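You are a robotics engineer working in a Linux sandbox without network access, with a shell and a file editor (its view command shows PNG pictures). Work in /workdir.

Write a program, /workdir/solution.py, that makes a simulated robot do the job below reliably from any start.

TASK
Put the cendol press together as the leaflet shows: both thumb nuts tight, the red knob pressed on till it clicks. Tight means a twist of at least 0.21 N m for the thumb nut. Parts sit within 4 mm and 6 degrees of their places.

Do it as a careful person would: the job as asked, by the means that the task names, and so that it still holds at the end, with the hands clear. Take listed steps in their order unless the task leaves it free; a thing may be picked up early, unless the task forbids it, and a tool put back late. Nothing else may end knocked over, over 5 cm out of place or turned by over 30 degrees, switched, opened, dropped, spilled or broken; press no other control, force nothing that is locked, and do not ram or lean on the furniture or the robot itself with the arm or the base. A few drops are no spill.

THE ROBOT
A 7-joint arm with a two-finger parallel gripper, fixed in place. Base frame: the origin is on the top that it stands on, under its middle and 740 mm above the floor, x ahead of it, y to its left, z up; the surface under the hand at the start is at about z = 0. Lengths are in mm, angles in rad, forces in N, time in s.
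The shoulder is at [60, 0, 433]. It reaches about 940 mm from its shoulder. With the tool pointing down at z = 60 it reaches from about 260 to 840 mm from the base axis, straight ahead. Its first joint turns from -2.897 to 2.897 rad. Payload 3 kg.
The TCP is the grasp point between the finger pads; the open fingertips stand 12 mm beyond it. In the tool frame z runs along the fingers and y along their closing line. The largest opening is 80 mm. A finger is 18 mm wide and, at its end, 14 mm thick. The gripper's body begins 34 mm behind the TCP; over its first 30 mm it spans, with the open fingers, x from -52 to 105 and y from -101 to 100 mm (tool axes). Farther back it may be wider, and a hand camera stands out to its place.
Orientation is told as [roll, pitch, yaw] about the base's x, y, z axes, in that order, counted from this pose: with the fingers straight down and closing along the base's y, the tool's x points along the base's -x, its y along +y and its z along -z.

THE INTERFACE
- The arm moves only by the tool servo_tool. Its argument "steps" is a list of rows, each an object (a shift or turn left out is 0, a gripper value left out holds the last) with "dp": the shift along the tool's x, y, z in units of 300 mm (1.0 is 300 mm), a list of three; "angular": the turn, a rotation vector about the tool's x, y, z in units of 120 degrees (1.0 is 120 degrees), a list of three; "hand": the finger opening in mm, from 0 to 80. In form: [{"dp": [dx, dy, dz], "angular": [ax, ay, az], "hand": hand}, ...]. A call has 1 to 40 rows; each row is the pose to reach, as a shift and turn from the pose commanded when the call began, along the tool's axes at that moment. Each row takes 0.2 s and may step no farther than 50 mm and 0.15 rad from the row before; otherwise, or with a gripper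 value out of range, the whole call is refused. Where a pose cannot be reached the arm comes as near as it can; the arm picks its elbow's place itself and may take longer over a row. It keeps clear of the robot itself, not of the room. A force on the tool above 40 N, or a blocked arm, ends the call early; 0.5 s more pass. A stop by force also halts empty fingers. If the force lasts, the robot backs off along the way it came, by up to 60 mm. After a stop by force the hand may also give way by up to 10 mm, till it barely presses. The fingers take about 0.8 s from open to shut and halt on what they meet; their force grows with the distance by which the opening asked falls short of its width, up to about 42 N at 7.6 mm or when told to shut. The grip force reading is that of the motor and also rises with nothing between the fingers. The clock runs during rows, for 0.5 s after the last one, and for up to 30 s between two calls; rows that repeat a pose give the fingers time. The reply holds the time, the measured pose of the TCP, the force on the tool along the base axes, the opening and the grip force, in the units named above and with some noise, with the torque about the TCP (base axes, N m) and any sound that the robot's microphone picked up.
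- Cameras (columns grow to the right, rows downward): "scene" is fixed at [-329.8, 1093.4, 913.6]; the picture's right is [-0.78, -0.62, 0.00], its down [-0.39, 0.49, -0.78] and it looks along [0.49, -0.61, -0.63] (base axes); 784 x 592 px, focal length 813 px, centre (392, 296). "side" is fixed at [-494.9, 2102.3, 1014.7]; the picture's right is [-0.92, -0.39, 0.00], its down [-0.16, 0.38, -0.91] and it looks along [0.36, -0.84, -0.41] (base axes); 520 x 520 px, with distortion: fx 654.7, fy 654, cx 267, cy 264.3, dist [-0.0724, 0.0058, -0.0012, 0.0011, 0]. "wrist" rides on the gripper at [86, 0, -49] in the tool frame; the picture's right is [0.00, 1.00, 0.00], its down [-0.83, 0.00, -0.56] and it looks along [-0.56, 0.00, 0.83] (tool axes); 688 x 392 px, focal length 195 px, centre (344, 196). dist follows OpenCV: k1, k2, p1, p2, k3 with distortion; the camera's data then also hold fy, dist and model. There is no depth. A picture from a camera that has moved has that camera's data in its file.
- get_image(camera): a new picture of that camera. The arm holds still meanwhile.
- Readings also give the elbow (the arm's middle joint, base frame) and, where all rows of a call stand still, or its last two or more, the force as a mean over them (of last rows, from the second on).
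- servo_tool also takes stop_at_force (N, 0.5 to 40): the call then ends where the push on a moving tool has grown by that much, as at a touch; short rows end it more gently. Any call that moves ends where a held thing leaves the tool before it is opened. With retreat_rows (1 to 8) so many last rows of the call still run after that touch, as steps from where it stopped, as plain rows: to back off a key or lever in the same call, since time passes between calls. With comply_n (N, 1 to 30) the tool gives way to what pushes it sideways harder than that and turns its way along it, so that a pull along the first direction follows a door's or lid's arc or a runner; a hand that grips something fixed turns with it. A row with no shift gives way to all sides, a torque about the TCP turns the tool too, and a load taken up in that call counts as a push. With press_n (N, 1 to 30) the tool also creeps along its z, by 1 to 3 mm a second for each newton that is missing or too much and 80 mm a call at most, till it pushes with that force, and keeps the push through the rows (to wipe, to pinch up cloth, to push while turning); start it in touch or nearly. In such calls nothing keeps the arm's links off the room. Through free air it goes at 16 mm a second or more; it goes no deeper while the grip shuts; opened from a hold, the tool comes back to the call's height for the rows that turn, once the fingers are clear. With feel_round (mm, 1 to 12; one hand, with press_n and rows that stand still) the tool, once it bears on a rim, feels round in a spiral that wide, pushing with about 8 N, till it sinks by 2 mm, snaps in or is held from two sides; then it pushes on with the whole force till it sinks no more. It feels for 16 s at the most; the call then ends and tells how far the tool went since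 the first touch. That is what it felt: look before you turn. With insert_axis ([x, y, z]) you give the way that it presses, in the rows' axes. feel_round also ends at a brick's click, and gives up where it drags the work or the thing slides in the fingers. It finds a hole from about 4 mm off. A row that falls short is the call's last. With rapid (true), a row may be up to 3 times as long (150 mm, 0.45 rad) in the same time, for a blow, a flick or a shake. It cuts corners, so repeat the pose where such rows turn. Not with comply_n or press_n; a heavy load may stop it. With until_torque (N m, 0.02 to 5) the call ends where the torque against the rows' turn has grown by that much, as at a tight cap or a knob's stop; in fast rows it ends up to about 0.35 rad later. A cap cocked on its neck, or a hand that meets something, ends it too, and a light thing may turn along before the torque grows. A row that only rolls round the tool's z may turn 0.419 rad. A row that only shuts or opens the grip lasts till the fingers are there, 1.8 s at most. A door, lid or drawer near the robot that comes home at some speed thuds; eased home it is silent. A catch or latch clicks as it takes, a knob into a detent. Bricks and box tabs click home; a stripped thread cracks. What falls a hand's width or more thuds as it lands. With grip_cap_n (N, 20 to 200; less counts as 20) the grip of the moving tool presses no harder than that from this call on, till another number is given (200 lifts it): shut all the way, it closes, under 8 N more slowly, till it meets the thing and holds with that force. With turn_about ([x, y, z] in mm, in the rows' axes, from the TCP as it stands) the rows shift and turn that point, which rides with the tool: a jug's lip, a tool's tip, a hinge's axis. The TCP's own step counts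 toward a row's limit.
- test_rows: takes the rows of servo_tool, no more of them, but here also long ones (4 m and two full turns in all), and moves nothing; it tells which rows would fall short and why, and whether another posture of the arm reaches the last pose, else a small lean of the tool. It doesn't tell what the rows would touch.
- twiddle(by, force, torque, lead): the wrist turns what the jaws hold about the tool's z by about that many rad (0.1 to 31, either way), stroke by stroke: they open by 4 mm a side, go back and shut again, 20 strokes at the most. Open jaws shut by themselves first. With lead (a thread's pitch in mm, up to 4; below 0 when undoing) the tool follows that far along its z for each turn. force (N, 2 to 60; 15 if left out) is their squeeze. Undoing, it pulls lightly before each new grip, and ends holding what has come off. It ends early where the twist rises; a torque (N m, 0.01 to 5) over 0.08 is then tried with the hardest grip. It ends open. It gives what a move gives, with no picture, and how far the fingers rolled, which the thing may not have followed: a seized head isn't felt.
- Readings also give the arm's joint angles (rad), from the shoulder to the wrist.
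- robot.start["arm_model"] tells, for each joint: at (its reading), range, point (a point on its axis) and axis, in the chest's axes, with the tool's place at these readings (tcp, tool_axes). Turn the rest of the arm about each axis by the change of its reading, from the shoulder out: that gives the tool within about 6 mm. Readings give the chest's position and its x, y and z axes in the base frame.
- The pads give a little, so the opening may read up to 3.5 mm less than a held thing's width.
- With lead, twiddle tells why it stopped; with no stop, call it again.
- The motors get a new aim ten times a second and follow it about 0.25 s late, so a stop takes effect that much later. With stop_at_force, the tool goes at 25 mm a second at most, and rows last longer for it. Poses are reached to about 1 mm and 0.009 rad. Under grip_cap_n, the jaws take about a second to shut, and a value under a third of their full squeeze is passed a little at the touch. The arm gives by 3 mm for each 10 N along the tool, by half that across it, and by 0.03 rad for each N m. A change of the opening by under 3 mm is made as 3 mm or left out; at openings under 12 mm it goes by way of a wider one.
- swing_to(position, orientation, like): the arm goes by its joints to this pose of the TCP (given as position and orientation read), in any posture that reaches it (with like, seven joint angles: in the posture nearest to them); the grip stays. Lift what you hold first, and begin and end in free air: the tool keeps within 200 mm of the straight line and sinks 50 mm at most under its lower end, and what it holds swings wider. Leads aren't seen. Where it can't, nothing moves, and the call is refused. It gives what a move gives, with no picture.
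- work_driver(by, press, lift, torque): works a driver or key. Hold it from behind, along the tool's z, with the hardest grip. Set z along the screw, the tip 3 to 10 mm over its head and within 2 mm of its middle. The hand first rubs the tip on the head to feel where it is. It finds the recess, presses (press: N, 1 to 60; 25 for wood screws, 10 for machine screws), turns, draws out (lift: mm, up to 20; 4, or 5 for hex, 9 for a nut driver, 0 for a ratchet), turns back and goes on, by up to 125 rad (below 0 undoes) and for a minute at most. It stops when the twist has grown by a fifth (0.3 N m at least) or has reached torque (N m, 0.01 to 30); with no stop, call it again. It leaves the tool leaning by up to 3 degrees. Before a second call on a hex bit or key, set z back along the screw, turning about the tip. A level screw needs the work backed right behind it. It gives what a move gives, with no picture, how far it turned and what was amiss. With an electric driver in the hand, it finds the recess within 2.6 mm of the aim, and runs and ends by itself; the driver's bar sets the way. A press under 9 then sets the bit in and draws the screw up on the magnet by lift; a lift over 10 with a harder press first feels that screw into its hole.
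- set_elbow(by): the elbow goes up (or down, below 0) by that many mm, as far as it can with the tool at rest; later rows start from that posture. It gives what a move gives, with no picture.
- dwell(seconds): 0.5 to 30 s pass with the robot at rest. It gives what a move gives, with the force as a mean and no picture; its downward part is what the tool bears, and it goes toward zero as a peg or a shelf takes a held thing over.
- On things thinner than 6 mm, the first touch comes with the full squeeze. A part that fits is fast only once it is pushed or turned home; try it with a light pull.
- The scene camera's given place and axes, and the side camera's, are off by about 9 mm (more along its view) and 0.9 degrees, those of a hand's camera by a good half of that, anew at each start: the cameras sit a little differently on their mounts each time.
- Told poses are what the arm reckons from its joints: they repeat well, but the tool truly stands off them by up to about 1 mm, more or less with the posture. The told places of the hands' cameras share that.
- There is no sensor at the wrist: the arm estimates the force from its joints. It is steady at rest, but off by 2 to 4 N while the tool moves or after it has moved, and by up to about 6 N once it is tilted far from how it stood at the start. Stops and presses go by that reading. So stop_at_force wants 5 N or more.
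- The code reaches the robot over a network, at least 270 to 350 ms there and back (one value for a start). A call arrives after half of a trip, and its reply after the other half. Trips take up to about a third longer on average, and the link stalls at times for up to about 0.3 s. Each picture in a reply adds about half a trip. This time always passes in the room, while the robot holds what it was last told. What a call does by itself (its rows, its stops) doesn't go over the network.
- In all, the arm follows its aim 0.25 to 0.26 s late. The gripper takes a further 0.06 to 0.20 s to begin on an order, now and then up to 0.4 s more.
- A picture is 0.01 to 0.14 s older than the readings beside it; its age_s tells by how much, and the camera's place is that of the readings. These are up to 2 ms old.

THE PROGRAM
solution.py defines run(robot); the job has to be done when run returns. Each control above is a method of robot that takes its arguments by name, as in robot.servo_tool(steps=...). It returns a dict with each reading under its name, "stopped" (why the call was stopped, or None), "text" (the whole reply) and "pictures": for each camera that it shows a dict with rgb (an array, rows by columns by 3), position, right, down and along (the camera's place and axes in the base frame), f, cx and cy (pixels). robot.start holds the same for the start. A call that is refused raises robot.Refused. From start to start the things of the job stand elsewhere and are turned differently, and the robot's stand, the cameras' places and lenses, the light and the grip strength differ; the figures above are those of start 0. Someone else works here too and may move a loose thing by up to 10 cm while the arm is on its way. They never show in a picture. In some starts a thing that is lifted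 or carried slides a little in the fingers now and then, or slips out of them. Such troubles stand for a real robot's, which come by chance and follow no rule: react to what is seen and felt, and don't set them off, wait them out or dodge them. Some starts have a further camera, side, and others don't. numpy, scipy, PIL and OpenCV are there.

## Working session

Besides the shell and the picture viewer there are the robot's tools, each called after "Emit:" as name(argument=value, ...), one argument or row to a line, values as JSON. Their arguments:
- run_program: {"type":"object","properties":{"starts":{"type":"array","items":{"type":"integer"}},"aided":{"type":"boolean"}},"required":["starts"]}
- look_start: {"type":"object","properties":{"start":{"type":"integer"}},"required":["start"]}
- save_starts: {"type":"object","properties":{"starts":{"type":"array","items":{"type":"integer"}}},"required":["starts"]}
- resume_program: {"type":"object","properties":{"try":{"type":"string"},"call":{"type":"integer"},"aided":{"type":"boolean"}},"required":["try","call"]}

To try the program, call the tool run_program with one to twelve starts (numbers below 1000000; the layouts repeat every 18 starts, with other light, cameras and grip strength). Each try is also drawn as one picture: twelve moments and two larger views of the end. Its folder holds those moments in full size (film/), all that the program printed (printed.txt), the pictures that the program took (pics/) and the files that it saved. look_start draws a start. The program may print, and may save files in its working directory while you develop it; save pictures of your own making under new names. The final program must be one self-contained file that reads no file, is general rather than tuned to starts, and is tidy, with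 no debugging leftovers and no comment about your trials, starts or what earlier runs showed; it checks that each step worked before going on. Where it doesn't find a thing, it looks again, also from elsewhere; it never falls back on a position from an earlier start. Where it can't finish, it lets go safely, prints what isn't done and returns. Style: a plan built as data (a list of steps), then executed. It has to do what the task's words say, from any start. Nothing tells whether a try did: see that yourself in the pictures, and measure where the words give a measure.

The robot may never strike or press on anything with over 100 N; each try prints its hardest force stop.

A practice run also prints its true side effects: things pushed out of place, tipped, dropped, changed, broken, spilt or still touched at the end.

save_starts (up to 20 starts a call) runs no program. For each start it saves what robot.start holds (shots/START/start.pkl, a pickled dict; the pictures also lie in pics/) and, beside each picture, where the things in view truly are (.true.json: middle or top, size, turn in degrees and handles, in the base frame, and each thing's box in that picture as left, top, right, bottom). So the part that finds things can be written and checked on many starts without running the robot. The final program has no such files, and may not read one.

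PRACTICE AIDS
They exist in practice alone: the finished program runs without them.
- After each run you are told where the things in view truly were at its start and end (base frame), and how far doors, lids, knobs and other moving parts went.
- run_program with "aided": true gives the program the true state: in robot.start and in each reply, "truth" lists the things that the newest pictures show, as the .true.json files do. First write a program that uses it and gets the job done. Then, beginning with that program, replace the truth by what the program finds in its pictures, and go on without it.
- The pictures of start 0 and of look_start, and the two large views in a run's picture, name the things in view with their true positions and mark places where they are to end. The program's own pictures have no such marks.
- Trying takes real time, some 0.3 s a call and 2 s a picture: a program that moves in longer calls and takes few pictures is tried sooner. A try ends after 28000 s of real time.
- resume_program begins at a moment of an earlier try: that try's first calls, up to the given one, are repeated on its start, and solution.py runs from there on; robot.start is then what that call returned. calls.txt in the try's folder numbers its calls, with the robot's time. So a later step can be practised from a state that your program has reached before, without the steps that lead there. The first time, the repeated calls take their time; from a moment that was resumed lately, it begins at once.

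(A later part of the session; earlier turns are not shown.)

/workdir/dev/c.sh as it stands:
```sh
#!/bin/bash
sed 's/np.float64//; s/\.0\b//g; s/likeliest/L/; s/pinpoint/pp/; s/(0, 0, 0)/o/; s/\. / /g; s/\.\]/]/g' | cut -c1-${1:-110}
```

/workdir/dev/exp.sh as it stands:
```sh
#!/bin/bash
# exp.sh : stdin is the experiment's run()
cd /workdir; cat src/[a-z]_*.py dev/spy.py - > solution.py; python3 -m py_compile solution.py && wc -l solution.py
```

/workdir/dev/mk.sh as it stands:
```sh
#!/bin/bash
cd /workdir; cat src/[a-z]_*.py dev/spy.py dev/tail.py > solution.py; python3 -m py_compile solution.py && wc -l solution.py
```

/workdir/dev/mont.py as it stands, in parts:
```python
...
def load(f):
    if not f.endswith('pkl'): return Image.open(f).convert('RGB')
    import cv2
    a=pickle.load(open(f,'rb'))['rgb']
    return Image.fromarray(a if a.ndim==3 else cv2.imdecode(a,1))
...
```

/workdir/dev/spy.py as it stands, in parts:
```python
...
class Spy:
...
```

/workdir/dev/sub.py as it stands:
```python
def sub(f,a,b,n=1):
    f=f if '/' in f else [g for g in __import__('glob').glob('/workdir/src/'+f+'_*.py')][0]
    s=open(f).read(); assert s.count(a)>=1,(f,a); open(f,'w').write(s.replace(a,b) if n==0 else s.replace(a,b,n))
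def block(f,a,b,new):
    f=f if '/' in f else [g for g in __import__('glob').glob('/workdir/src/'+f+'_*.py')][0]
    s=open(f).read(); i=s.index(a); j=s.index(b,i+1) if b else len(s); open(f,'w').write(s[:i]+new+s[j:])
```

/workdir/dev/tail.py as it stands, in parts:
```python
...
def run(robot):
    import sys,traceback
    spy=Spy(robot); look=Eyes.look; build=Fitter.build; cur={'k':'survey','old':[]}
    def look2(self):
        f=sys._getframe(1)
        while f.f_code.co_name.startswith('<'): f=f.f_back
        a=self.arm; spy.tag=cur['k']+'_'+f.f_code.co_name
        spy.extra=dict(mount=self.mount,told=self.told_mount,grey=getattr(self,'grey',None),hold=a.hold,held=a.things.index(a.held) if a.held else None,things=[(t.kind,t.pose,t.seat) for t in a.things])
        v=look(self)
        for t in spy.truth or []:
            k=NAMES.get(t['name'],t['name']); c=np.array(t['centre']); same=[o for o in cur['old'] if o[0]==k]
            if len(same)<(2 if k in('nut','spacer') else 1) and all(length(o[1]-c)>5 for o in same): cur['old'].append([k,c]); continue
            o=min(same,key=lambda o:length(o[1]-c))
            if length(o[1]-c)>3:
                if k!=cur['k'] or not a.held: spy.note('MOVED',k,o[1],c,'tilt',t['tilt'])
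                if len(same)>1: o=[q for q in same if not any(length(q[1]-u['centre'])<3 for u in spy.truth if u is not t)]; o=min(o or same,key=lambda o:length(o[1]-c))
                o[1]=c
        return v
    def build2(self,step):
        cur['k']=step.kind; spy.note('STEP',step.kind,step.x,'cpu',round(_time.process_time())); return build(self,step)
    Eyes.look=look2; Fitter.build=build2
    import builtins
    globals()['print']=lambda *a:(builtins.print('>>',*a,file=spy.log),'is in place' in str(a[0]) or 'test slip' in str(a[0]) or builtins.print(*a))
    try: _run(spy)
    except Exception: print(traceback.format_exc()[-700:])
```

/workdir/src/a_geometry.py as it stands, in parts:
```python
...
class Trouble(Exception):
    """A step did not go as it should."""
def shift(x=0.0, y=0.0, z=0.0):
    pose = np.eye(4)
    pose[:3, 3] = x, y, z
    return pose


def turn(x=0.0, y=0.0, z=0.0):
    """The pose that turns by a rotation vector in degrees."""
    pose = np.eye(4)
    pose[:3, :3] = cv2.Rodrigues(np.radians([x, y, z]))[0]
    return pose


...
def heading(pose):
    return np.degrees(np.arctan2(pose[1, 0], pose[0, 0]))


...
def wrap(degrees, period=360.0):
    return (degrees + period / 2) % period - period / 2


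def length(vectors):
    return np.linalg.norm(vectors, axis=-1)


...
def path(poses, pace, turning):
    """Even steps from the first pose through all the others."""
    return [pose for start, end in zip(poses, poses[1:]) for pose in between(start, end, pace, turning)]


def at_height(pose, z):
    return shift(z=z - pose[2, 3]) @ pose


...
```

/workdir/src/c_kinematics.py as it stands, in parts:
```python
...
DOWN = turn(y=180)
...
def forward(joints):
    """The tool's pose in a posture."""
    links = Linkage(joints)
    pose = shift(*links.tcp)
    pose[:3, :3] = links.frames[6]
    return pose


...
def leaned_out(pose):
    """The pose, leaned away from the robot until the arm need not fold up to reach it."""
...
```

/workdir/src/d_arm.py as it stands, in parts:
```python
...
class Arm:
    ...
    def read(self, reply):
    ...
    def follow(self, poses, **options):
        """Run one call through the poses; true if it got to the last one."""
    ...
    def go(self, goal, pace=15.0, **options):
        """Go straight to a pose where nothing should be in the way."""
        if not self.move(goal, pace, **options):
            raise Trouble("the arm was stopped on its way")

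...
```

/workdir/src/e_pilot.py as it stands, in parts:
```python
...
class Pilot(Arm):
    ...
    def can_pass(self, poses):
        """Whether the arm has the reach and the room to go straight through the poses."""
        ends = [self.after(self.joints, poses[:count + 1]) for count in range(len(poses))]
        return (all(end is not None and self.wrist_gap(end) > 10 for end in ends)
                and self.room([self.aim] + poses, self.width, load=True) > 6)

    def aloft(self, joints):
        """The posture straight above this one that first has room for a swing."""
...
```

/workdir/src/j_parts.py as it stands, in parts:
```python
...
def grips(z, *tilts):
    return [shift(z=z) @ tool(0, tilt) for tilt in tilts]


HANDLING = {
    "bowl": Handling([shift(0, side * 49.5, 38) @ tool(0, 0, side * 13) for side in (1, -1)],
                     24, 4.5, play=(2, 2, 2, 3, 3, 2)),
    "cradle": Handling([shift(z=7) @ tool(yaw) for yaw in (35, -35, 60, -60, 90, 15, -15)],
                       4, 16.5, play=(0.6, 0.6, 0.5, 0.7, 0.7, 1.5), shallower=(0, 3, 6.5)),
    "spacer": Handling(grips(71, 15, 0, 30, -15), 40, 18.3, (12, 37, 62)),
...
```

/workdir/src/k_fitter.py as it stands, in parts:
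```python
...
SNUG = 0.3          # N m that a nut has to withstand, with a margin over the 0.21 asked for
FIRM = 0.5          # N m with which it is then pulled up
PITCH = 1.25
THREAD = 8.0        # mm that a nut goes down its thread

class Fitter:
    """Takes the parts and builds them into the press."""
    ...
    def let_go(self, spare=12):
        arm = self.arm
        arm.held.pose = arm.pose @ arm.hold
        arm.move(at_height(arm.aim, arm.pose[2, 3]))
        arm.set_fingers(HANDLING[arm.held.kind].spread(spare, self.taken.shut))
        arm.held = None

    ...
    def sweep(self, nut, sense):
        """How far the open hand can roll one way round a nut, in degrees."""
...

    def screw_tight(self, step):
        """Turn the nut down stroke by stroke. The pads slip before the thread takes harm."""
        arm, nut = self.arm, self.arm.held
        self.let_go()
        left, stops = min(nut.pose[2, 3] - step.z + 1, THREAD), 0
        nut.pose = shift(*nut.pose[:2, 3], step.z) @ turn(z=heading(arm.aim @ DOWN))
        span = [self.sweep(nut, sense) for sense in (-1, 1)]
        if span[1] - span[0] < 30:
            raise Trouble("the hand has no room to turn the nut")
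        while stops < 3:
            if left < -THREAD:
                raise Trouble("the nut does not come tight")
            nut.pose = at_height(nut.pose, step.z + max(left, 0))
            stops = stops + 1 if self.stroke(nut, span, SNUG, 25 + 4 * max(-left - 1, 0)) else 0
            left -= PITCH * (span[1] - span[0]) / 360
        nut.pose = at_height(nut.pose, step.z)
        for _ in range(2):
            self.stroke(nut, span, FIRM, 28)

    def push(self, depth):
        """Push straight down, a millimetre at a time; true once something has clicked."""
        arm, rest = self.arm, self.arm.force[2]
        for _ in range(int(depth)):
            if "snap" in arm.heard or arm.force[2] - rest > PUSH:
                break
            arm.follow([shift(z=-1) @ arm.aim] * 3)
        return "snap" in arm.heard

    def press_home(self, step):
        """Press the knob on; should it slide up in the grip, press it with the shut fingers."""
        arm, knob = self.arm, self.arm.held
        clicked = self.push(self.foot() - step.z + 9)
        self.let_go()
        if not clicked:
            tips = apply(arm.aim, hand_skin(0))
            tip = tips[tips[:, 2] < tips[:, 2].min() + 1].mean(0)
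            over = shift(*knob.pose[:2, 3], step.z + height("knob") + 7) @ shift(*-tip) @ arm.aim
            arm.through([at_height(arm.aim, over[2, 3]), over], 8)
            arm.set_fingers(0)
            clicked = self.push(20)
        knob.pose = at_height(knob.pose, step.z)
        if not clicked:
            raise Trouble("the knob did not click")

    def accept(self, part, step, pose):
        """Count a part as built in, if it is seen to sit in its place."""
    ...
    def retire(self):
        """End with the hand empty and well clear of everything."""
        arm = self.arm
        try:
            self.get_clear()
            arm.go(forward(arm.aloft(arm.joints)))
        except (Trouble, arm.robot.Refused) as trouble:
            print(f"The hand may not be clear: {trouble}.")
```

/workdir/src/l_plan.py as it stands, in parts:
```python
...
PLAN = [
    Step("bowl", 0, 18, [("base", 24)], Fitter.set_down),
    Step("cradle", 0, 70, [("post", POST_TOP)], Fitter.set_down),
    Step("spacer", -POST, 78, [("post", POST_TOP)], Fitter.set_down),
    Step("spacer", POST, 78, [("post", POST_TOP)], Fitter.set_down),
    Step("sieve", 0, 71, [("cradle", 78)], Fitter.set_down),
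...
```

Emit:
run_program(
  starts=[2,6],
  aided=true,
)

```text
start 2: the program ran to its end; ended at 883 s after 436 calls; force stops 0; side effects: none; picture: runs/057_start2/film.png
truly, at the start (base frame, mm): press base middle [329.0, -115.0, 89.0], turned -76.0 degrees; enamel bowl middle [528.0, 10.0, 24.0], turned -39.0 degrees; spacer middle [246.0, -271.0, 41.0], turned -137.0 degrees; spacer middle [137.0, -374.0, 41.0], turned -137.0 degrees; cradle plate middle [125.0, -252.0, 23.0], turned -137.0 degrees; yoke bar middle [75.0, -199.0, 25.0], turned -137.0 degrees; sieve cup middle [523.0, 215.0, 15.0], turned -138.0 degrees; barrel middle [631.0, 97.0, 34.0], turned -138.0 degrees; plunger middle [577.0, 156.0, 78.0], turned -138.0 degrees; barrel lid middle [463.0, 160.0, 12.0], turned -138.0 degrees; thumb nut middle [212.0, -303.0, 12.0], turned -137.0 degrees; thumb nut middle [172.0, -342.0, 12.0], turned -137.0 degrees; palm knob middle [402.0, 105.0, 20.0], turned -138.0 degrees; draining tray middle [513.0, 104.0, 7.0], turned -138.0 degrees; cendol press leaflet middle [462.0, -313.0, 133.0], turned -133.0 degrees
truly, at the end (base frame, mm): press base middle [329.0, -115.0, 89.0], turned -76.0 degrees; enamel bowl middle [528.0, 10.0, 24.0], turned -39.0 degrees; spacer middle [347.0, -189.0, 115.0], turned -133.0 degrees; spacer middle [311.0, -42.0, 115.0], turned -73.0 degrees; cradle plate middle [330.0, -115.0, 74.0], turned -76.0 degrees; yoke bar middle [329.0, -114.0, 158.0], turned -76.0 degrees; sieve cup middle [523.0, 215.0, 15.0], turned -138.0 degrees; barrel middle [631.0, 97.0, 34.0], turned -138.0 degrees; plunger middle [577.0, 156.0, 78.0], turned -138.0 degrees; barrel lid middle [463.0,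 160.0, 12.0], turned -138.0 degrees; thumb nut middle [347.0, -189.0, 172.0], turned -141.0 degrees; thumb nut middle [172.0, -342.0, 12.0], turned -137.0 degrees; palm knob middle [402.0, 105.0, 20.0], turned -138.0 degrees; cendol press leaflet middle [462.0, -313.0, 133.0], turned -133.0 degrees; ribbed tray middle [140.0, -268.0, 10.0], turned -137.0 degrees; draining tray middle [513.0, 104.0, 7.0], turned -138.0 degrees
The cradle is in place.
The spacer is in place.
The spacer is in place.
The yoke is in place.
sq25 tq0.3 grip 24.6/23.3  rolled 150 nut -105.0 z179.0 base [-76.0] M [0.09, -0.01, 0.01] 
sq25 tq0.3 grip 25.1/22.9 STOP rolled 134 nut 128.0 z172.0 base [-76.0] M [0.05, -0.15, 0.03] 
sq25 tq0.3 grip 23.9/24.7  rolled 150 nut 2.0 z172.0 base [-76.0] M [0.29, 0.31, 0.15] 
sq25 tq0.3 grip 25.2/23.2 STOP rolled 69 nut 1.0 z172.0 base [-76.0] M [0.01, 0.19, 0.03] 
sq25 tq0.3 grip 25.0/26.1 STOP rolled 5 nut 0.0 z172.0 base [-76.0] M [-0.07, 0.0, -0.05] 
sq26 tq0.3 grip 24.5/26.1  rolled 150 nut 1.0 z172.0 base [-76.0] M [0.11, 0.24, 0.05] 
sq29 tq0.3 grip 28.4/29.0 STOP rolled 2 nut 0.0 z172.0 base [-76.0] M [0.04, 0.11, 0.1] 
sq31 tq0.3 grip 31.9/31.9 STOP rolled 2 nut 1.0 z172.0 base [-76.0] M [0.03, 0.13, 0.0] 
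sq33 tq0.3 grip 31.8/31.6 STOP rolled 33 nut 1.0 z172.0 base [-76.0] M [0.03, 0.12, 0.04] 
sq28 tq0.5 grip 24.9/27.0  rolled 150 nut 1.0 z172.0 base [-76.0] M [0.15, 0.39, 0.07] 
sq28 tq0.5 grip 25.6/27.4  rolled 150 nut 1.0 z172.0 base [-76.0] M [0.1, 0.34, 0.02] 
escalate
sq28 tq3 grip 25.3/27.8  rolled 150 nut 1.0 z172.0 base [-76.0] M [0.17, 0.18, -0.05] 
sq32 tq3 grip 32.2/32.3  rolled 150 nut 1.0 z172.0 base [-76.0] M [0.02, 0.22, -0.09] 
sq32 tq3 grip 32.1/32.2  rolled 149 nut 1.0 z172.0 base [-76.0] M [0.07, 0.53, 0.09] 
sq36 tq3 grip 32.1/32.4  rolled 150 nut 1.0 z172.0 base [-76.0] M [0.05, 0.39, 0.09] 
sq36 tq3 grip 32.5/32.2  rolled 149 nut 0.0 z172.0 base [-76.0] M [-0.01, 0.49, 0.03] 
sq200 tq0.4 grip 32.0/32.1 STOP rolled 3 nut 0.0 z172.0 base [-76.0] M [-0.07, 0.34, 0.13] 
sq200 tq0.5 grip 32.2/32.1  rolled 149 nut 1.0 z172.0 base [-76.0] M [0.04, 0.32, 0.08] 
sq200 tq0.6 grip 31.4/31.8 STOP rolled 6 nut 0.0 z172.0 base [-76.0] M [-0.13, 0.35, 0.11] 
sq200 tq0.7 grip 31.6/31.6  rolled 149 nut 1.0 z172.0 base [-76.0] M [-0.02, 0.68, 0.11] 
sq200 tq0.8 grip 31.9/32.2  rolled 149 nut 1.0 z172.0 base [-76.0] M [0.07, 0.37, 0.01] 
sq200 tq1 grip 31.9/31.9  rolled 149 nut 0.0 z172.0 base [-76.0] M [0.1, 0.36, 0.1] 
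sq200 tq3 grip 31.8/32.0  rolled 149 nut 0.0 z172.0 base [-76.0] M [-0.06, 0.49, 0.19] 
sq200 tq3 grip 32.4/32.4  rolled 149 nut 1.0 z172.0 base [-76.0] M [-0.11, 0.33, 0.07] 
sq200 tq3 grip 31.8/31.9  rolled 150 nut 0.0 z172.0 base [-76.0] M [0.17, 0.45, 0.19] 
The nut is in place.
The press is assembled.

start 6: the program ran to its end; ended at 882 s after 442 calls; force stops 0; side effects: none; picture: runs/057_start6/film.png
truly, at the start (base frame, mm): press base middle [337.0, -97.0, 89.0], turned -7.0 degrees; enamel bowl middle [554.0, 32.0, 24.0], turned 55.0 degrees; spacer middle [226.0, -239.0, 41.0], turned 147.0 degrees; spacer middle [114.0, -369.0, 41.0], turned 103.0 degrees; cradle plate middle [122.0, -250.0, 23.0], turned -135.0 degrees; yoke bar middle [71.0, -198.0, 25.0], turned -135.0 degrees; sieve cup middle [514.0, 217.0, 15.0], turned -135.0 degrees; barrel middle [627.0, 104.0, 34.0], turned -135.0 degrees; plunger middle [571.0, 160.0, 78.0], turned -135.0 degrees; barrel lid middle [456.0, 159.0, 12.0], turned -135.0 degrees; thumb nut middle [211.0, -298.0, 12.0], turned -135.0 degrees; thumb nut middle [148.0, -332.0, 12.0], turned -141.0 degrees; palm knob middle [398.0, 101.0, 20.0], turned -135.0 degrees; draining tray middle [509.0, 106.0, 7.0], turned -135.0 degrees; green napkin middle [692.0, 285.0, 15.0], its own corners [[657.0, 290.0, 1.0], [660.0, 330.0, 30.0], [691.0, 371.0, 3.0], [707.0, 164.0, 1.0]], 29% lying open
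truly, at the end (base frame, mm): press base middle [337.0, -97.0, 89.0], turned -7.0 degrees; enamel bowl middle [554.0, 32.0, 24.0], turned 55.0 degrees; spacer middle [412.0, -106.0, 115.0], turned -178.0 degrees; spacer middle [261.0, -88.0, 115.0], turned 157.0 degrees; cradle plate middle [336.0, -97.0, 74.0], turned -7.0 degrees; yoke bar middle [337.0, -98.0, 158.0], turned -7.0 degrees; sieve cup middle [514.0, 217.0, 15.0], turned -135.0 degrees; barrel middle [627.0, 104.0, 34.0], turned -135.0 degrees; plunger middle [571.0, 160.0, 78.0], turned -135.0 degrees; barrel lid middle [456.0, 159.0, 12.0], turned -135.0 degrees; thumb nut middle [412.0, -106.0, 172.0], turned -150.0 degrees; thumb nut middle [148.0, -332.0, 12.0], turned -141.0 degrees; palm knob middle [398.0, 101.0, 20.0], turned -135.0 degrees; cendol press leaflet middle [513.0, -263.0, 133.0], turned -136.0 degrees; ribbed tray middle [138.0, -265.0, 10.0], turned -135.0 degrees; draining tray middle [509.0, 106.0, 7.0], turned -135.0 degrees
The cradle is in place.
The spacer is in place.
The spacer is in place.
Attempt 1 at the yoke: the yoke does not show in its place.
The yoke is in place.
sq25 tq0.3 grip 23.8/23.1  rolled 170 nut -71.0 z179.0 base [-7.0] M [-0.19, 0.02, -0.03] 
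sq25 tq0.3 grip 24.1/23.9 STOP rolled 148 nut 147.0 z176.0 base [-7.0] M [-0.2, 0.1, 0.09] 
sq25 tq0.3 grip 23.3/23.2 STOP rolled 121 nut 122.0 z175.0 base [-7.0] M [-0.19, 0.07, 0.08] 
sq25 tq0.3 grip 23.5/19.6 STOP rolled 67 nut 51.0 z172.0 base [-7.0] M [0.01, -0.22, -0.01] 
sq25 tq0.3 grip 24.3/23.3 STOP rolled 35 nut 4.0 z172.0 base [-7.0] M [-0.11, -0.01, -0.15] 
sq25 tq0.3 grip 23.7/24.7 STOP rolled 39 nut 2.0 z172.0 base [-7.0] M [0.04, 0.19, -0.14] 
sq28 tq0.5 grip 31.4/30.7 STOP rolled 5 nut 3.0 z172.0 base [-7.0] M [-0.11, 0.12, -0.08] 
sq28 tq0.5 grip 31.0/30.9 STOP rolled 5 nut 0.0 z172.0 base [-7.0] M [-0.19, -0.07, -0.12] 
escalate
sq28 tq3 grip 31.3/31.2  rolled 170 nut 2.0 z172.0 base [-7.0] M [-0.13, -0.1, -0.19] 
sq32 tq3 grip 30.9/31.2  rolled 170 nut 0.0 z172.0 base [-7.0] M [-0.24, 0.04, -0.02] 
sq32 tq3 grip 30.7/30.8  rolled 170 nut 1.0 z172.0 base [-7.0] M [-0.09, 0.02, -0.08] 
sq36 tq3 grip 31.4/31.2  rolled 170 nut 1.0 z172.0 base [-7.0] M [-0.17, 0.26, 0.06] 
sq36 tq3 grip 31.2/31.1  rolled 170 nut 1.0 z172.0 base [-7.0] M [-0.14, 0.12, -0.04] 
sq200 tq0.4 grip 31.7/30.7 STOP rolled 9 nut 0.0 z172.0 base [-7.0] M [-0.23, -0.05, -0.15] 
sq200 tq0.5 grip 30.7/31.1 STOP rolled 12 nut 0.0 z172.0 base [-7.0] M [-0.24, 0.1, -0.03] 
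sq200 tq0.6 grip 30.7/31.0  rolled 169 nut 1.0 z172.0 base [-7.0] M [-0.22, 0.18, -0.07] 
sq200 tq0.7 grip 30.6/30.9  rolled 170 nut 0.0 z172.0 base [-7.0] M [-0.08, 0.03, -0.11] 
sq200 tq0.8 grip 31.3/31.5  rolled 170 nut 1.0 z172.0 base [-7.0] M [-0.03, 0.05, -0.15] 
sq200 tq1 grip 31.2/31.1  rolled 170 nut 1.0 z172.0 base [-7.0] M [-0.13, 0.04, -0.13] 
sq200 tq3 grip 31.1/31.5  rolled 170 nut 0.0 z172.0 base [-7.0] M [-0.18, 0.01, -0.15] 
sq200 tq3 grip 31.5/31.1  rolled 170 nut 1.0 z172.0 base [-7.0] M [-0.16, 0.1, -0.07] 
sq200 tq3 grip 30.7/30.8  rolled 169 nut 0.0 z172.0 base [-7.0] M [-0.16, 0.19, -0.09] 
The nut is in place.
The press is assembled.
```

```bash
cd /workdir && for f in runs/04[249]*/log.txt runs/05[03]*/log.txt; do echo -n "$(basename $(dirname $f)):$(grep -oE ' w(2[789]|3[89])\.[0-9]/[0-9.]+' $f | cut -d/ -f2 | sort -n | tail -8 | head -1) "; done; echo; grep -B8 -A3 "does not show in its place" runs/057_start6/log.txt | cut -c1-200
```

```text
042_start0:42.3 042_start11:0.0 042_start7:28.4 042_start9:29.3 044_start1:27.5 044_start11:33.3 044_start2:32.4 044_start3:43.3 044_start4:0.0 044_start5:39.5 044_start6:31.4 044_start9:29.5 049_start11:33.6 050_start10:38.4 050_start12:25.5 050_start13:40.4 050_start14:30.4 050_start4:43.4 050_start8:31.4 053_start15:41.4 053_start16:25.7 053_start17:35.3 
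209 t374.8 servo1 {'grip_cap_n': 200} p[373.9,-102.3,183.9] o[0.0,0.351,-0.122] F[1.6,-0.7,0.0] M[-0.07,0.06,-0.05] w39.6/0.2 q[-0.55,0.09,0.24,2.71,-0.13,0.7,-0.07]  {'mean force': [1.61,-0.72,-0.08]
210 t376.5 servo3 {'stop_at_force': 22} p[374.1,-102.2,205.8] o[0.0,0.351,-0.122] F[1.3,-0.1,-0.3] M[-0.13,-0.08,-0.15] w39.6/0.1 q[-0.54,0.01,0.25,2.71,-0.09,0.76,-0.1]  
211 t378.2 servo4  p[355.2,-53.8,215.9] o[-0.001,0.349,-0.122] F[0.7,-2.9,-1.1] M[0.1,-0.08,-0.24] w39.6/0.1 q[-0.47,-0.1,0.3,2.8,0.02,0.78,-0.06]  
212 picture 
213 t381.2 servo7  p[343.9,-144.1,215.7] o[0.002,0.351,-0.122] F[-0.3,-1.8,-0.6] M[0.22,-0.02,-0.09] w39.6/0.1 q[-0.59,-0.05,0.17,2.76,-0.14,0.78,-0.2]  
214 picture 
## pinpoint base 153 0.81 [ 0.17 -0.27 -0.21  0.   -0.   -0.05] err [-0.2 -0.1 -0.2  0.4]
## inspect yoke 218 0.25 [-1.24  0.22 -1.13] 0.3 err [ -0.    0.5 -10.1   0.2]
>> Attempt 1 at the yoke: the yoke does not show in its place.
215 t384.3 swing  p[340.5,-134.1,297.2] o[0.0,0.176,-1.476] F[-0.7,-2.0,-1.9] M[0.05,-0.13,-0.31] w39.6/0.2 q[-0.55,-0.46,0.05,2.9,0.23,0.81,0.8]  
216 picture 
217 t387.4 swing  p[437.3,-132.1,236.8] o[0.005,0.837,-0.33] F[-0.8,0.1,-1.0] M[-0.15,-0.21,-0.17] w39.6/0.2 q[-0.3,0.39,-0.03,2.1,0.01,1.49,-0.01]  
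```

```bash
cd /workdir && cat > /tmp/e.py <<'E'
import sys; sys.path.insert(0,'dev')
from sub import *
sub('k','FIRM = 0.5          # N m with which it is then pulled up','FIRM = 0.7          # N m up to which it is then pulled up')
sub('k','''            stops = stops + 1 if self.stroke(nut, span, SNUG, 25 + 4 * max(-left - 1, 0)) else 0
''','''            withstood = self.stroke(nut, span, SNUG, 38 if stops or left < 0 else 25)
            stops = stops + 1 if withstood and left < 1.5 else 0
''')
sub('k','self.stroke(nut, span, FIRM, 28)','self.stroke(nut, span, FIRM, 38)')
E
python3 /tmp/e.py
dev/exp.sh <<'E'
PLAN[:]=[PLAN[i] for i in (1,2,3,8,9)]
del PLAN[3].guides[0]
_stroke=Fitter.stroke; _tight=Fitter.screw_tight; S={}
def nutyaw(arm):
    T=arm.robot.get_image(camera='wrist')['truth']
    t=min((t for t in T if 'nut' in t['name']),key=lambda t:length(np.subtract(t['centre'],arm.pose[:3,3])))
    d=wrap(S.get('y',0)-t['yaw']); S['y']=t['yaw']; return d
def stroke(self,nut,span,torque,squeeze):
    arm=self.arm; follow=arm.follow; rec=[]
    def f(*a,**k):
        r=follow(*a,**k); rec.append((k,arm.reply,arm.pose)); return r
    arm.follow=f; r=_stroke(self,nut,span,torque,squeeze); del arm.follow
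    S['span']=span; d=nutyaw(arm)
    rolled=round(wrap(heading(rec[-3][2])-heading(rec[-2][2])))
    if abs(rolled-d)>25 or r: print(f"sq{squeeze:.0f} tq{torque} grip {rec[-2][1]['grasp_force']} {'STOP' if r else ''} rolled {rolled} nut {d} M {[x[1]['moment'][2] for x in rec[-3:]]} {arm.heard}")
    arm.heard=''; return r
def tight(self,step):
    nut=self.arm.held; _tight(self,step); print('escalate'); arm=self.arm
    for sq,tq in ((200,3),)*4:
        self.stroke(nut,S['span'],tq,sq)
    for tq in (0.21,0.3,0.5):
        arm.go(nut.pose@HANDLING['nut'].grips[0]@turn(z=np.mean(S['span'])))
        r=arm.robot.twiddle(by=2,force=15,torque=tq,lead=1.25); arm.read(r); arm.aim=arm.pose
        print(tq,[l for l in r['text'].split('\n') if not l.startswith(('t:','pos','ori','ft_','wid','gra','joint','elb','chest','mean'))],nutyaw(arm))
Fitter.stroke=stroke; PLAN[-1].finish=tight
_run=run
def run(robot): _run(Spy(robot))
E
```

```text
2096 solution.py
```

Emit:
run_program(
  starts=[3,12],
  aided=true,
)

```text
start 3: the program ran to its end; ended at 1037 s after 511 calls; force stops 0; side effects: none; picture: runs/058_start3/film.png
truly, at the start (base frame, mm): press base middle [309.0, 169.0, 89.0], turned -112.0 degrees; enamel bowl middle [355.0, 382.0, 24.0], turned -91.0 degrees; spacer middle [321.0, -4.0, 41.0], turned 33.0 degrees; spacer middle [339.0, -178.0, 41.0], turned 45.0 degrees; cradle plate middle [263.0, -90.0, 23.0], turned -90.0 degrees; yoke bar middle [190.0, -90.0, 25.0], turned -90.0 degrees; sieve cup middle [223.0, 527.0, 15.0], turned -91.0 degrees; barrel middle [383.0, 524.0, 34.0], turned -91.0 degrees; plunger middle [315.0, 491.0, 78.0], turned -80.0 degrees; barrel lid middle [221.0, 445.0, 12.0], turned -91.0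 degrees; thumb nut middle [360.0, -62.0, 12.0], turned -90.0 degrees; thumb nut middle [360.0, -118.0, 12.0], turned -90.0 degrees; palm knob middle [210.0, 363.0, 20.0], turned 92.0 degrees; draining tray middle [296.0, 444.0, 7.0], turned -91.0 degrees; green napkin middle [288.0, 690.0, 15.0], its own corners [[259.0, 669.0, 1.0], [233.0, 700.0, 30.0], [226.0, 751.0, 3.0], [384.0, 616.0, 1.0]], 29% lying open
truly, at the end (base frame, mm): press base middle [309.0, 169.0, 89.0], turned -112.0 degrees; enamel bowl middle [355.0, 382.0, 24.0], turned -91.0 degrees; spacer middle [281.0, 98.0, 115.0], turned 100.0 degrees; spacer middle [338.0, 240.0, 115.0], turned 92.0 degrees; cradle plate middle [309.0, 168.0, 74.0], turned 69.0 degrees; yoke bar middle [310.0, 170.0, 158.0], turned 68.0 degrees; sieve cup middle [223.0, 527.0, 15.0], turned -91.0 degrees; barrel middle [383.0, 524.0, 34.0], turned -91.0 degrees; plunger middle [315.0, 491.0, 78.0], turned -80.0 degrees; barrel lid middle [221.0, 445.0, 12.0], turned -91.0 degrees; thumb nut middle [281.0, 98.0, 172.0], turned -105.0 degrees; palm knob middle [210.0, 363.0, 20.0], turned 92.0 degrees; cendol press leaflet middle [553.0, 150.0, 133.0], turned -87.0 degrees; ribbed tray middle [285.0, -90.0, 10.0], turned -90.0 degrees; draining tray middle [296.0, 444.0, 7.0], turned -91.0 degrees
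The cradle is in place.
The spacer is in place.
Attempt 1 at the spacer: the spacer has slid too far in the fingers.
The spacer is in place.
The yoke is in place.
sq25 tq0.3 grip 24.0  rolled 115 nut 154.0 M [0.03, 0.17, 0.18] 
sq25 tq0.3 grip 21.9 STOP rolled 7 nut 7.0 M [-0.09, 0.13, 0.13] 
sq25 tq0.3 grip 22.7 STOP rolled 24 nut 24.0 M [0.04, -0.13, 0.06] 
sq38 tq0.3 grip 37.2 STOP rolled 2 nut 5.0 M [0.03, 0.09, 0.06] 
sq38 tq0.3 grip 37.2 STOP rolled 1 nut 3.0 M [0.16, 0.2, 0.1] 
sq38 tq0.7 grip 38.7  rolled 114 nut 5.0 M [0.28, 0.69, 0.09] 
sq38 tq0.7 grip 39.0  rolled 114 nut 2.0 M [0.34, 0.38, 0.26] 
escalate
sq200 tq3 grip 42.8  rolled 114 nut 2.0 M [-0.05, 0.9, 0.09] 
sq200 tq3 grip 42.5  rolled 114 nut 0.0 M [-0.21, 0.46, 0.16] 
sq200 tq3 grip 43.0  rolled 114 nut 1.0 M [-0.32, 0.64, 0.14] 
sq200 tq3 grip 43.3  rolled 114 nut 1.0 M [0.14, 0.38, 0.19] 
0.21 ['moment: [-0.11, 0.12, 0.19]', 'fingers rolled: 0.75', 'strokes: 2', 'stopped: the twist at the wrist rose to the torque asked for'] 0.0
0.3 ['moment: [0.12, 0.24, -0.03]', 'fingers rolled: 1.344', 'strokes: 3', 'stopped: the twist at the wrist rose to the torque asked for'] 0.0
0.5 ['moment: [-0.01, 0.18, 0.22]', 'fingers rolled: 2.007', 'strokes: 3'] 0.0
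The nut is in place.
The press is assembled.

start 12: the program ran to its end; ended at 849 s after 402 calls; force stops 0; side effects: none; picture: runs/058_start12/film.png
truly, at the start (base frame, mm): press base middle [319.0, 330.0, 89.0], turned 29.0 degrees; enamel bowl middle [354.0, 546.0, 24.0], turned -51.0 degrees; spacer middle [328.0, 147.0, 41.0], turned -122.0 degrees; spacer middle [357.0, -14.0, 41.0], turned -87.0 degrees; cradle plate middle [256.0, 56.0, 23.0], turned -87.0 degrees; yoke bar middle [183.0, 52.0, 25.0], turned -87.0 degrees; sieve cup middle [209.0, 674.0, 15.0], turned -163.0 degrees; barrel middle [391.0, 678.0, 34.0], turned -86.0 degrees; plunger middle [307.0, 663.0, 78.0], turned 22.0 degrees; barrel lid middle [237.0, 586.0, 12.0], turned -86.0 degrees; thumb nut middle [331.0, 82.0, 12.0], turned 61.0 degrees; thumb nut middle [354.0, 33.0, 12.0], turned -87.0 degrees; palm knob middle [228.0, 511.0, 20.0], turned -114.0 degrees
truly, at the end (base frame, mm): press base middle [318.0, 330.0, 89.0], turned 29.0 degrees; enamel bowl middle [354.0, 546.0, 24.0], turned -51.0 degrees; spacer middle [252.0, 293.0, 115.0], turned -112.0 degrees; spacer middle [385.0, 367.0, 115.0], turned -17.0 degrees; cradle plate middle [318.0, 330.0, 74.0], turned 29.0 degrees; yoke bar middle [319.0, 330.0, 158.0], turned 29.0 degrees; sieve cup middle [209.0, 674.0, 15.0], turned -163.0 degrees; barrel middle [391.0, 678.0, 34.0], turned -86.0 degrees; plunger middle [307.0, 663.0, 78.0], turned 22.0 degrees; barrel lid middle [237.0, 586.0, 12.0], turned -86.0 degrees; thumb nut middle [252.0, 293.0, 172.0], turned 77.0 degrees; thumb nut middle [354.0, 33.0, 12.0], turned -87.0 degrees; palm knob middle [228.0, 511.0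, 20.0], turned -114.0 degrees; ribbed tray middle [278.0, 57.0, 10.0], turned -87.0 degrees; cendol press leaflet middle [566.0, 339.0, 133.0], turned -89.0 degrees; draining tray middle [312.0, 591.0, 7.0], turned -86.0 degrees
The cradle is in place.
The spacer is in place.
The spacer is in place.
The yoke is in place.
sq25 tq0.3 grip 25.2 STOP rolled 36 nut -65.0 M [-0.1, -0.04, -0.03] 
sq25 tq0.3 grip 24.9 STOP rolled 139 nut 140.0 M [-0.15, 0.02, 0.0] 
sq38 tq0.3 grip 24.9 STOP rolled 21 nut 21.0 M [-0.25, -0.31, -0.26] 
sq38 tq0.3 grip 24.9 STOP rolled 30 nut 22.0 M [-0.04, -0.28, -0.09] 
sq38 tq0.3 grip 24.9 STOP rolled 4 nut 0.0 M [0.15, -0.1, -0.05] 
sq38 tq0.7 grip 24.7  rolled 165 nut 4.0 M [-0.11, 0.0, -0.02] 
sq38 tq0.7 grip 24.9  rolled 165 nut 2.0 M [0.14, 0.06, -0.1] 
escalate
sq200 tq3 grip 24.5  rolled 165 nut 0.0 M [-0.03, -0.08, -0.15] 
sq200 tq3 grip 25.3  rolled 165 nut 1.0 M [0.15, 0.08, -0.05] 
sq200 tq3 grip 24.8  rolled 165 nut 1.0 M [-0.1, 0.08, -0.12] 
sq200 tq3 grip 24.6  rolled 165 nut 0.0 M [0.11, 0.01, -0.19] 
0.21 ['moment: [-0.29, 0.17, -0.06]', 'fingers rolled: 1.536', 'strokes: 3', 'stopped: the twist at the wrist rose to the torque asked for'] 1.0
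0.3 ['moment: [-0.31, 0.2, 0.0]', 'fingers rolled: 2.007', 'strokes: 2'] 0.0
0.5 ['moment: [-0.43, 0.2, -0.25]', 'fingers rolled: 2.007', 'strokes: 2'] 0.0
The nut is in place.
The press is assembled.
```

```bash
cd /workdir && cat > dev/overturn.py <<'E'
import re,glob,sys,pickle,os,numpy as np
for f in sorted(sum((glob.glob(f'/workdir/runs/{p}*/log.txt') for p in sys.argv[1:]),[])):
    d=os.path.dirname(f); L=[l for l in open(f) if l[0].isdigit()]
    idx=[i for i,l in enumerate(L) if 'until_torque' in l]
    groups=np.split(idx,np.flatnonzero(np.diff(idx)>15)+1) if idx else []
    for g in groups:
        pos=np.array(eval(re.search(r' p(\[[^\]]*\])',L[g[0]])[1]))
        def nut(i,step):
            while 'picture' not in L[i]: i+=step
            p=pickle.load(open(glob.glob(f'{d}/{int(L[i].split()[0]):03d}_*.pkl')[0],'rb'))
            return min((t for t in p['truth'] if 'nut' in t['name']),key=lambda t:np.linalg.norm(t['centre']-pos))
        try: a,b=nut(g[0],-1),nut(g[-1],1)
        except Exception: continue
        oy=lambda l:float(re.search(r' o\[[^\]]*,([-\d.]+)\]',l)[1])
        full=[i for i in g if 'stopped' not in L[i]]
        free=np.array([oy(L[i]) for i in full[3:13]])
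        print(d.split('/')[-1].ljust(12),'z0',a['centre'][2],'turned',(a['yaw']-b['yaw']+180)%360-180,'grip',max(float(re.search(r' w\S+/(\S+)',L[i])[1]) for i in g),'lag sd',(free.std()/.03).round(2),[round((oy(L[i])-free.mean())/.03,2) for i in full if "0.3}" not in L[i]])
E
python3 dev/overturn.py 042 044 049 050 053 057 058 | sed 's/np.float64//g'
```

```text
042_start0   z0 180.0 turned 16.0 grip 27.0 lag sd 0.1 [(0.24), (0.31)]
042_start0   z0 180.0 turned 17.0 grip 25.1 lag sd 0.11 [(0.15), (0.15)]
042_start7   z0 180.0 turned 20.0 grip 27.9 lag sd 0.06 [(0.01)]
042_start7   z0 181.0 turned 20.0 grip 28.2 lag sd 0.06 [(-0.05), (-0.19)]
044_start1   z0 180.0 turned 22.0 grip 27.6 lag sd 0.04 []
044_start1   z0 180.0 turned 22.0 grip 27.5 lag sd 0.06 [(-0.02)]
044_start2   z0 180.0 turned 15.0 grip 25.3 lag sd 0.05 [(-0.21), (-0.01)]
044_start2   z0 180.0 turned 22.0 grip 32.2 lag sd 0.1 [(-0.28), (-0.28)]
044_start3   z0 180.0 turned 17.0 grip 25.9 lag sd 0.06 [(0.44)]
044_start3   z0 180.0 turned 18.0 grip 26.0 lag sd 0.05 [(0.1), (-0.0)]
044_start5   z0 180.0 turned 22.0 grip 26.6 lag sd 0.07 [(0.14), (0.27)]
044_start5   z0 180.0 turned 11.0 grip 23.3 lag sd 0.08 [(0.31), (0.21)]
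044_start6   z0 180.0 turned 20.0 grip 31.1 lag sd 0.07 []
044_start6   z0 181.0 turned 19.0 grip 31.6 lag sd 0.08 [(-0.06)]
044_start9   z0 180.0 turned 22.0 grip 29.4 lag sd 0.08 [(-0.22)]
044_start9   z0 180.0 turned 20.0 grip 29.3 lag sd 0.07 [(0.41), (0.34)]
049_start11  z0 181.0 turned 16.0 grip 26.3 lag sd 0.09 [(0.26)]
049_start11  z0 180.0 turned 19.0 grip 23.8 lag sd 0.12 [(0.45), (0.35)]
050_start10  z0 180.0 turned 19.0 grip 22.7 lag sd 0.06 [(0.38)]
050_start10  z0 180.0 turned 18.0 grip 22.7 lag sd 0.1 [(0.18)]
050_start12  z0 180.0 turned 20.0 grip 25.6 lag sd 0.07 [(0.25)]
050_start12  z0 180.0 turned 20.0 grip 25.9 lag sd 0.04 [(0.12), (0.19)]
050_start13  z0 180.0 turned 15.0 grip 24.0 lag sd 0.09 [(-0.25)]
050_start13  z0 181.0 turned 20.0 grip 26.0 lag sd 0.08 [(0.37)]
050_start14  z0 181.0 turned 22.0 grip 30.0 lag sd 0.05 [(0.62)]
050_start14  z0 181.0 turned 20.0 grip 30.2 lag sd 0.06 []
050_start4   z0 180.0 turned 17.0 grip 25.4 lag sd 0.08 [(0.2), (0.27)]
050_start4   z0 180.0 turned 18.0 grip 27.2 lag sd 0.08 [(0.38), (0.31)]
050_start8   z0 181.0 turned 21.0 grip 31.2 lag sd 0.04 [(0.65)]
050_start8   z0 180.0 turned 25.0 grip 31.3 lag sd 0.05 []
053_start15  z0 180.0 turned 15.0 grip 24.4 lag sd 0.05 [(0.06)]
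053_start15  z0 180.0 turned 16.0 grip 25.5 lag sd 0.06 [(-0.04)]
053_start16  z0 183.0 turned -107.0 grip 26.1 lag sd 0.07 [(0.37)]
053_start16  z0 180.0 turned 19.0 grip 25.5 lag sd 0.07 [(0.32), (0.42)]
057_start2   z0 180.0 turned 28.0 grip 32.4 lag sd 0.05 [(0.23), (0.26), (0.29), (0.26), (0.36), (0.29), (0.43), (0.26), (0.43), (0.29), (0.26), (0.23), (0.13), (-0.01)]
057_start6   z0 180.0 turned 31.0 grip 31.5 lag sd 0.08 [(0.0), (-0.07), (0.0), (0.07), (0.0), (0.17), (0.17), (0.17), (0.13), (0.1), (0.13), (0.23)]
058_start12  z0 180.0 turned 23.0 grip 25.4 lag sd 0.13 [(0.13), (0.19), (0.16), (0.19), (0.19), (0.13)]
058_start3   z0 180.0 turned 65.0 grip 43.3 lag sd 0.08 [(0.66), (0.66), (0.66), (0.56), (0.5), (0.33)]
```

```bash
cd /workdir && cat > /tmp/e.py <<'E'
import sys; sys.path.insert(0,'dev')
from sub import *
sub('k','FIRM = 0.7          # N m up to which it is then pulled up','FIRM = 0.7          # N m beyond which it is not turned')
block('k','    def screw_tight','    def push','''    def screw_tight(self, step):
        """Turn the nut down its thread, then pull it up until it has passed three tests in a row.
        The pads slip before the thread takes harm."""
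        arm, nut = self.arm, self.arm.held
        self.let_go()
        left, passed = min(nut.pose[2, 3] - step.z + 1, THREAD), 0
        nut.pose = shift(*nut.pose[:2, 3], step.z) @ turn(z=heading(arm.aim @ DOWN))
        span = [self.sweep(nut, sense) for sense in (-1, 1)]
        if span[1] - span[0] < 30:
            raise Trouble("the hand has no room to turn the nut")
        while passed < 3:
            if left < -THREAD:
                raise Trouble("the nut does not come tight")
            nut.pose = at_height(nut.pose, step.z + max(left, 0))
            self.stroke(nut, span, FIRM, GENTLE if left > 0 else HARD)
            passed = passed + 1 if left <= 0 and self.stroke(nut, span, SNUG, HARD) else 0
            left -= PITCH * (span[1] - span[0]) / 360
        print(f"The nut withstands {SNUG} N m.")

''')
sub('k','PITCH = 1.25\n','GENTLE, HARD = 25, 36   # N with which the fingers run a nut down, and pull it up\nPITCH = 1.25\n')
sub('k','''            raise Trouble("the knob did not click")
''','''            raise Trouble("the knob did not click")
        print("The knob has clicked.")
''')
sub('k','''            arm.go(forward(arm.aloft(arm.joints)))
''','''            arm.go(forward(arm.aloft(arm.joints)))
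            higher = leaned_out(shift(z=80) @ arm.aim)
            if arm.can_pass([higher]):
                arm.go(higher)
''')
E
python3 /tmp/e.py; sed -i "s/'is in place' in str(a\[0\]) or/'is in place' in str(a[0]) or 'withstands' in str(a[0]) or 'has clicked' in str(a[0]) or/" dev/tail.py; cat dev/slip.py; grep -n -A22 "gate knob" runs/050_start12/log.txt | sed -E 's/ o\[[^]]*\]//; s/ q\[[^]]*\]//; s/ M\[[^]]*\]//' | cut -c1-150
```

```text
_rng=None; _withdraw=Fitter.withdraw; _dropped=[]
def _withdraw2(self):
    global _rng
    a=self.arm
    if _rng is None: _rng=np.random.default_rng(int(abs(a.pose[0,3])*10)+SEED)
    if a.held and a.held is self.wanted and a.held not in _dropped and a.held.kind in DROP:
        _dropped.append(a.held); h=_rng.uniform(*HEIGHT); top=self.way_out[-1]
        ps=[p for p in path([a.aim]+self.way_out,4,3) if p[2,3]<a.aim[2,3]+h]
        a.through(ps[-1:],8,stop_at_force=LIFT); H=HANDLING[a.held.kind]
        kick=a.aim@turn(*_rng.uniform(-KICK,KICK,2))
        if a.can_pass([kick]): a.move(kick)
        NOTE('SLIP',a.held.kind,round(h)); a.set_fingers(H.spread(WIDE,self.taken.shut)); a.set_fingers(H.gripping)
        raise Trouble('test slip')
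    return _withdraw(self)
Fitter.withdraw=_withdraw2
1111:## gate knob plunger (0, 0, 0) -4.4 [-0.7  0.   2.2]
1112-759 t1429.1 servo3  p[319.8,331.5,247.8] F[-0.8,-0.1,5.3] w38.9/24.6  {'mean force': [-0.87,-0.16,5.4]}
1113-760 t1430.5 servo3  p[320.4,331.5,247.6] F[-2.1,0.4,7.6] w38.9/25.2  {'mean force': [-2.1,0.31,7.8]}
1114-761 t1431.8 servo3  p[320.2,331.7,247.5] F[-0.8,-0.4,9.6] w38.9/25.3  {'mean force': [-0.86,-0.44,9.71]}
1115-762 t1433.2 servo3  p[320.2,332.0,247.4] F[-0.2,-1.1,12.2] w38.9/25.2  {'mean force': [-0.43,-0.98,12.0]}
1116-763 t1434.6 servo3  p[320.7,332.3,247.2] F[-1.0,-0.9,14.1] w38.9/24.7  {'mean force': [-1.08,-0.83,13.76]}
1117-764 t1436.0 servo3  p[321.4,332.1,246.4] F[-2.0,0.5,15.5] w38.9/24.3  {'mean force': [-1.87,0.19,15.4],'heard': 'snap'}
1118-765 t1437.0 servo1  p[319.7,331.4,246.6] F[-0.2,1.5,-1.4] w38.9/24.9  
1119-766 t1438.2 servo1 {'grip_cap_n': 200} p[319.7,331.4,246.6] F[-1.2,0.8,-1.1] w50.9/0.0  {'mean force': [-0.96,0.97,-1.03]}
1120-767 t1439.8 servo3 {'stop_at_force': 22} p[319.5,331.2,266.1] F[1.0,2.0,-1.3] w50.9/0.0  
1121-768 picture knob_side_views
1122-769 picture knob_side_views
1123-## pinpoint base 170 0.92 [-0.02  0.02  0.22  0.    0.    0.01] err [0.7 1.  0.2 0.4]
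1124-## inspect knob 166 0.61 [0.25 0.54 0.37] 0.2 err [0.6 0.6 1.4]
1125->> The knob is in place.
1126->> The press is assembled.
1127-770 t1442.4 servo2  p[319.1,330.8,295.4] F[0.4,0.5,-1.5] w50.9/0.1  
```

```bash
cd /workdir && dev/mk.sh && cat >> solution.py <<'E'
_push=Fitter.push
def _push2(self,depth):
    if self.arm.held and int(self.arm.robot.start['position'][0])%2: print('knob by fingertips'); return False
    return _push(self,depth)
Fitter.push=_push2
E
```

```text
2099 solution.py
```

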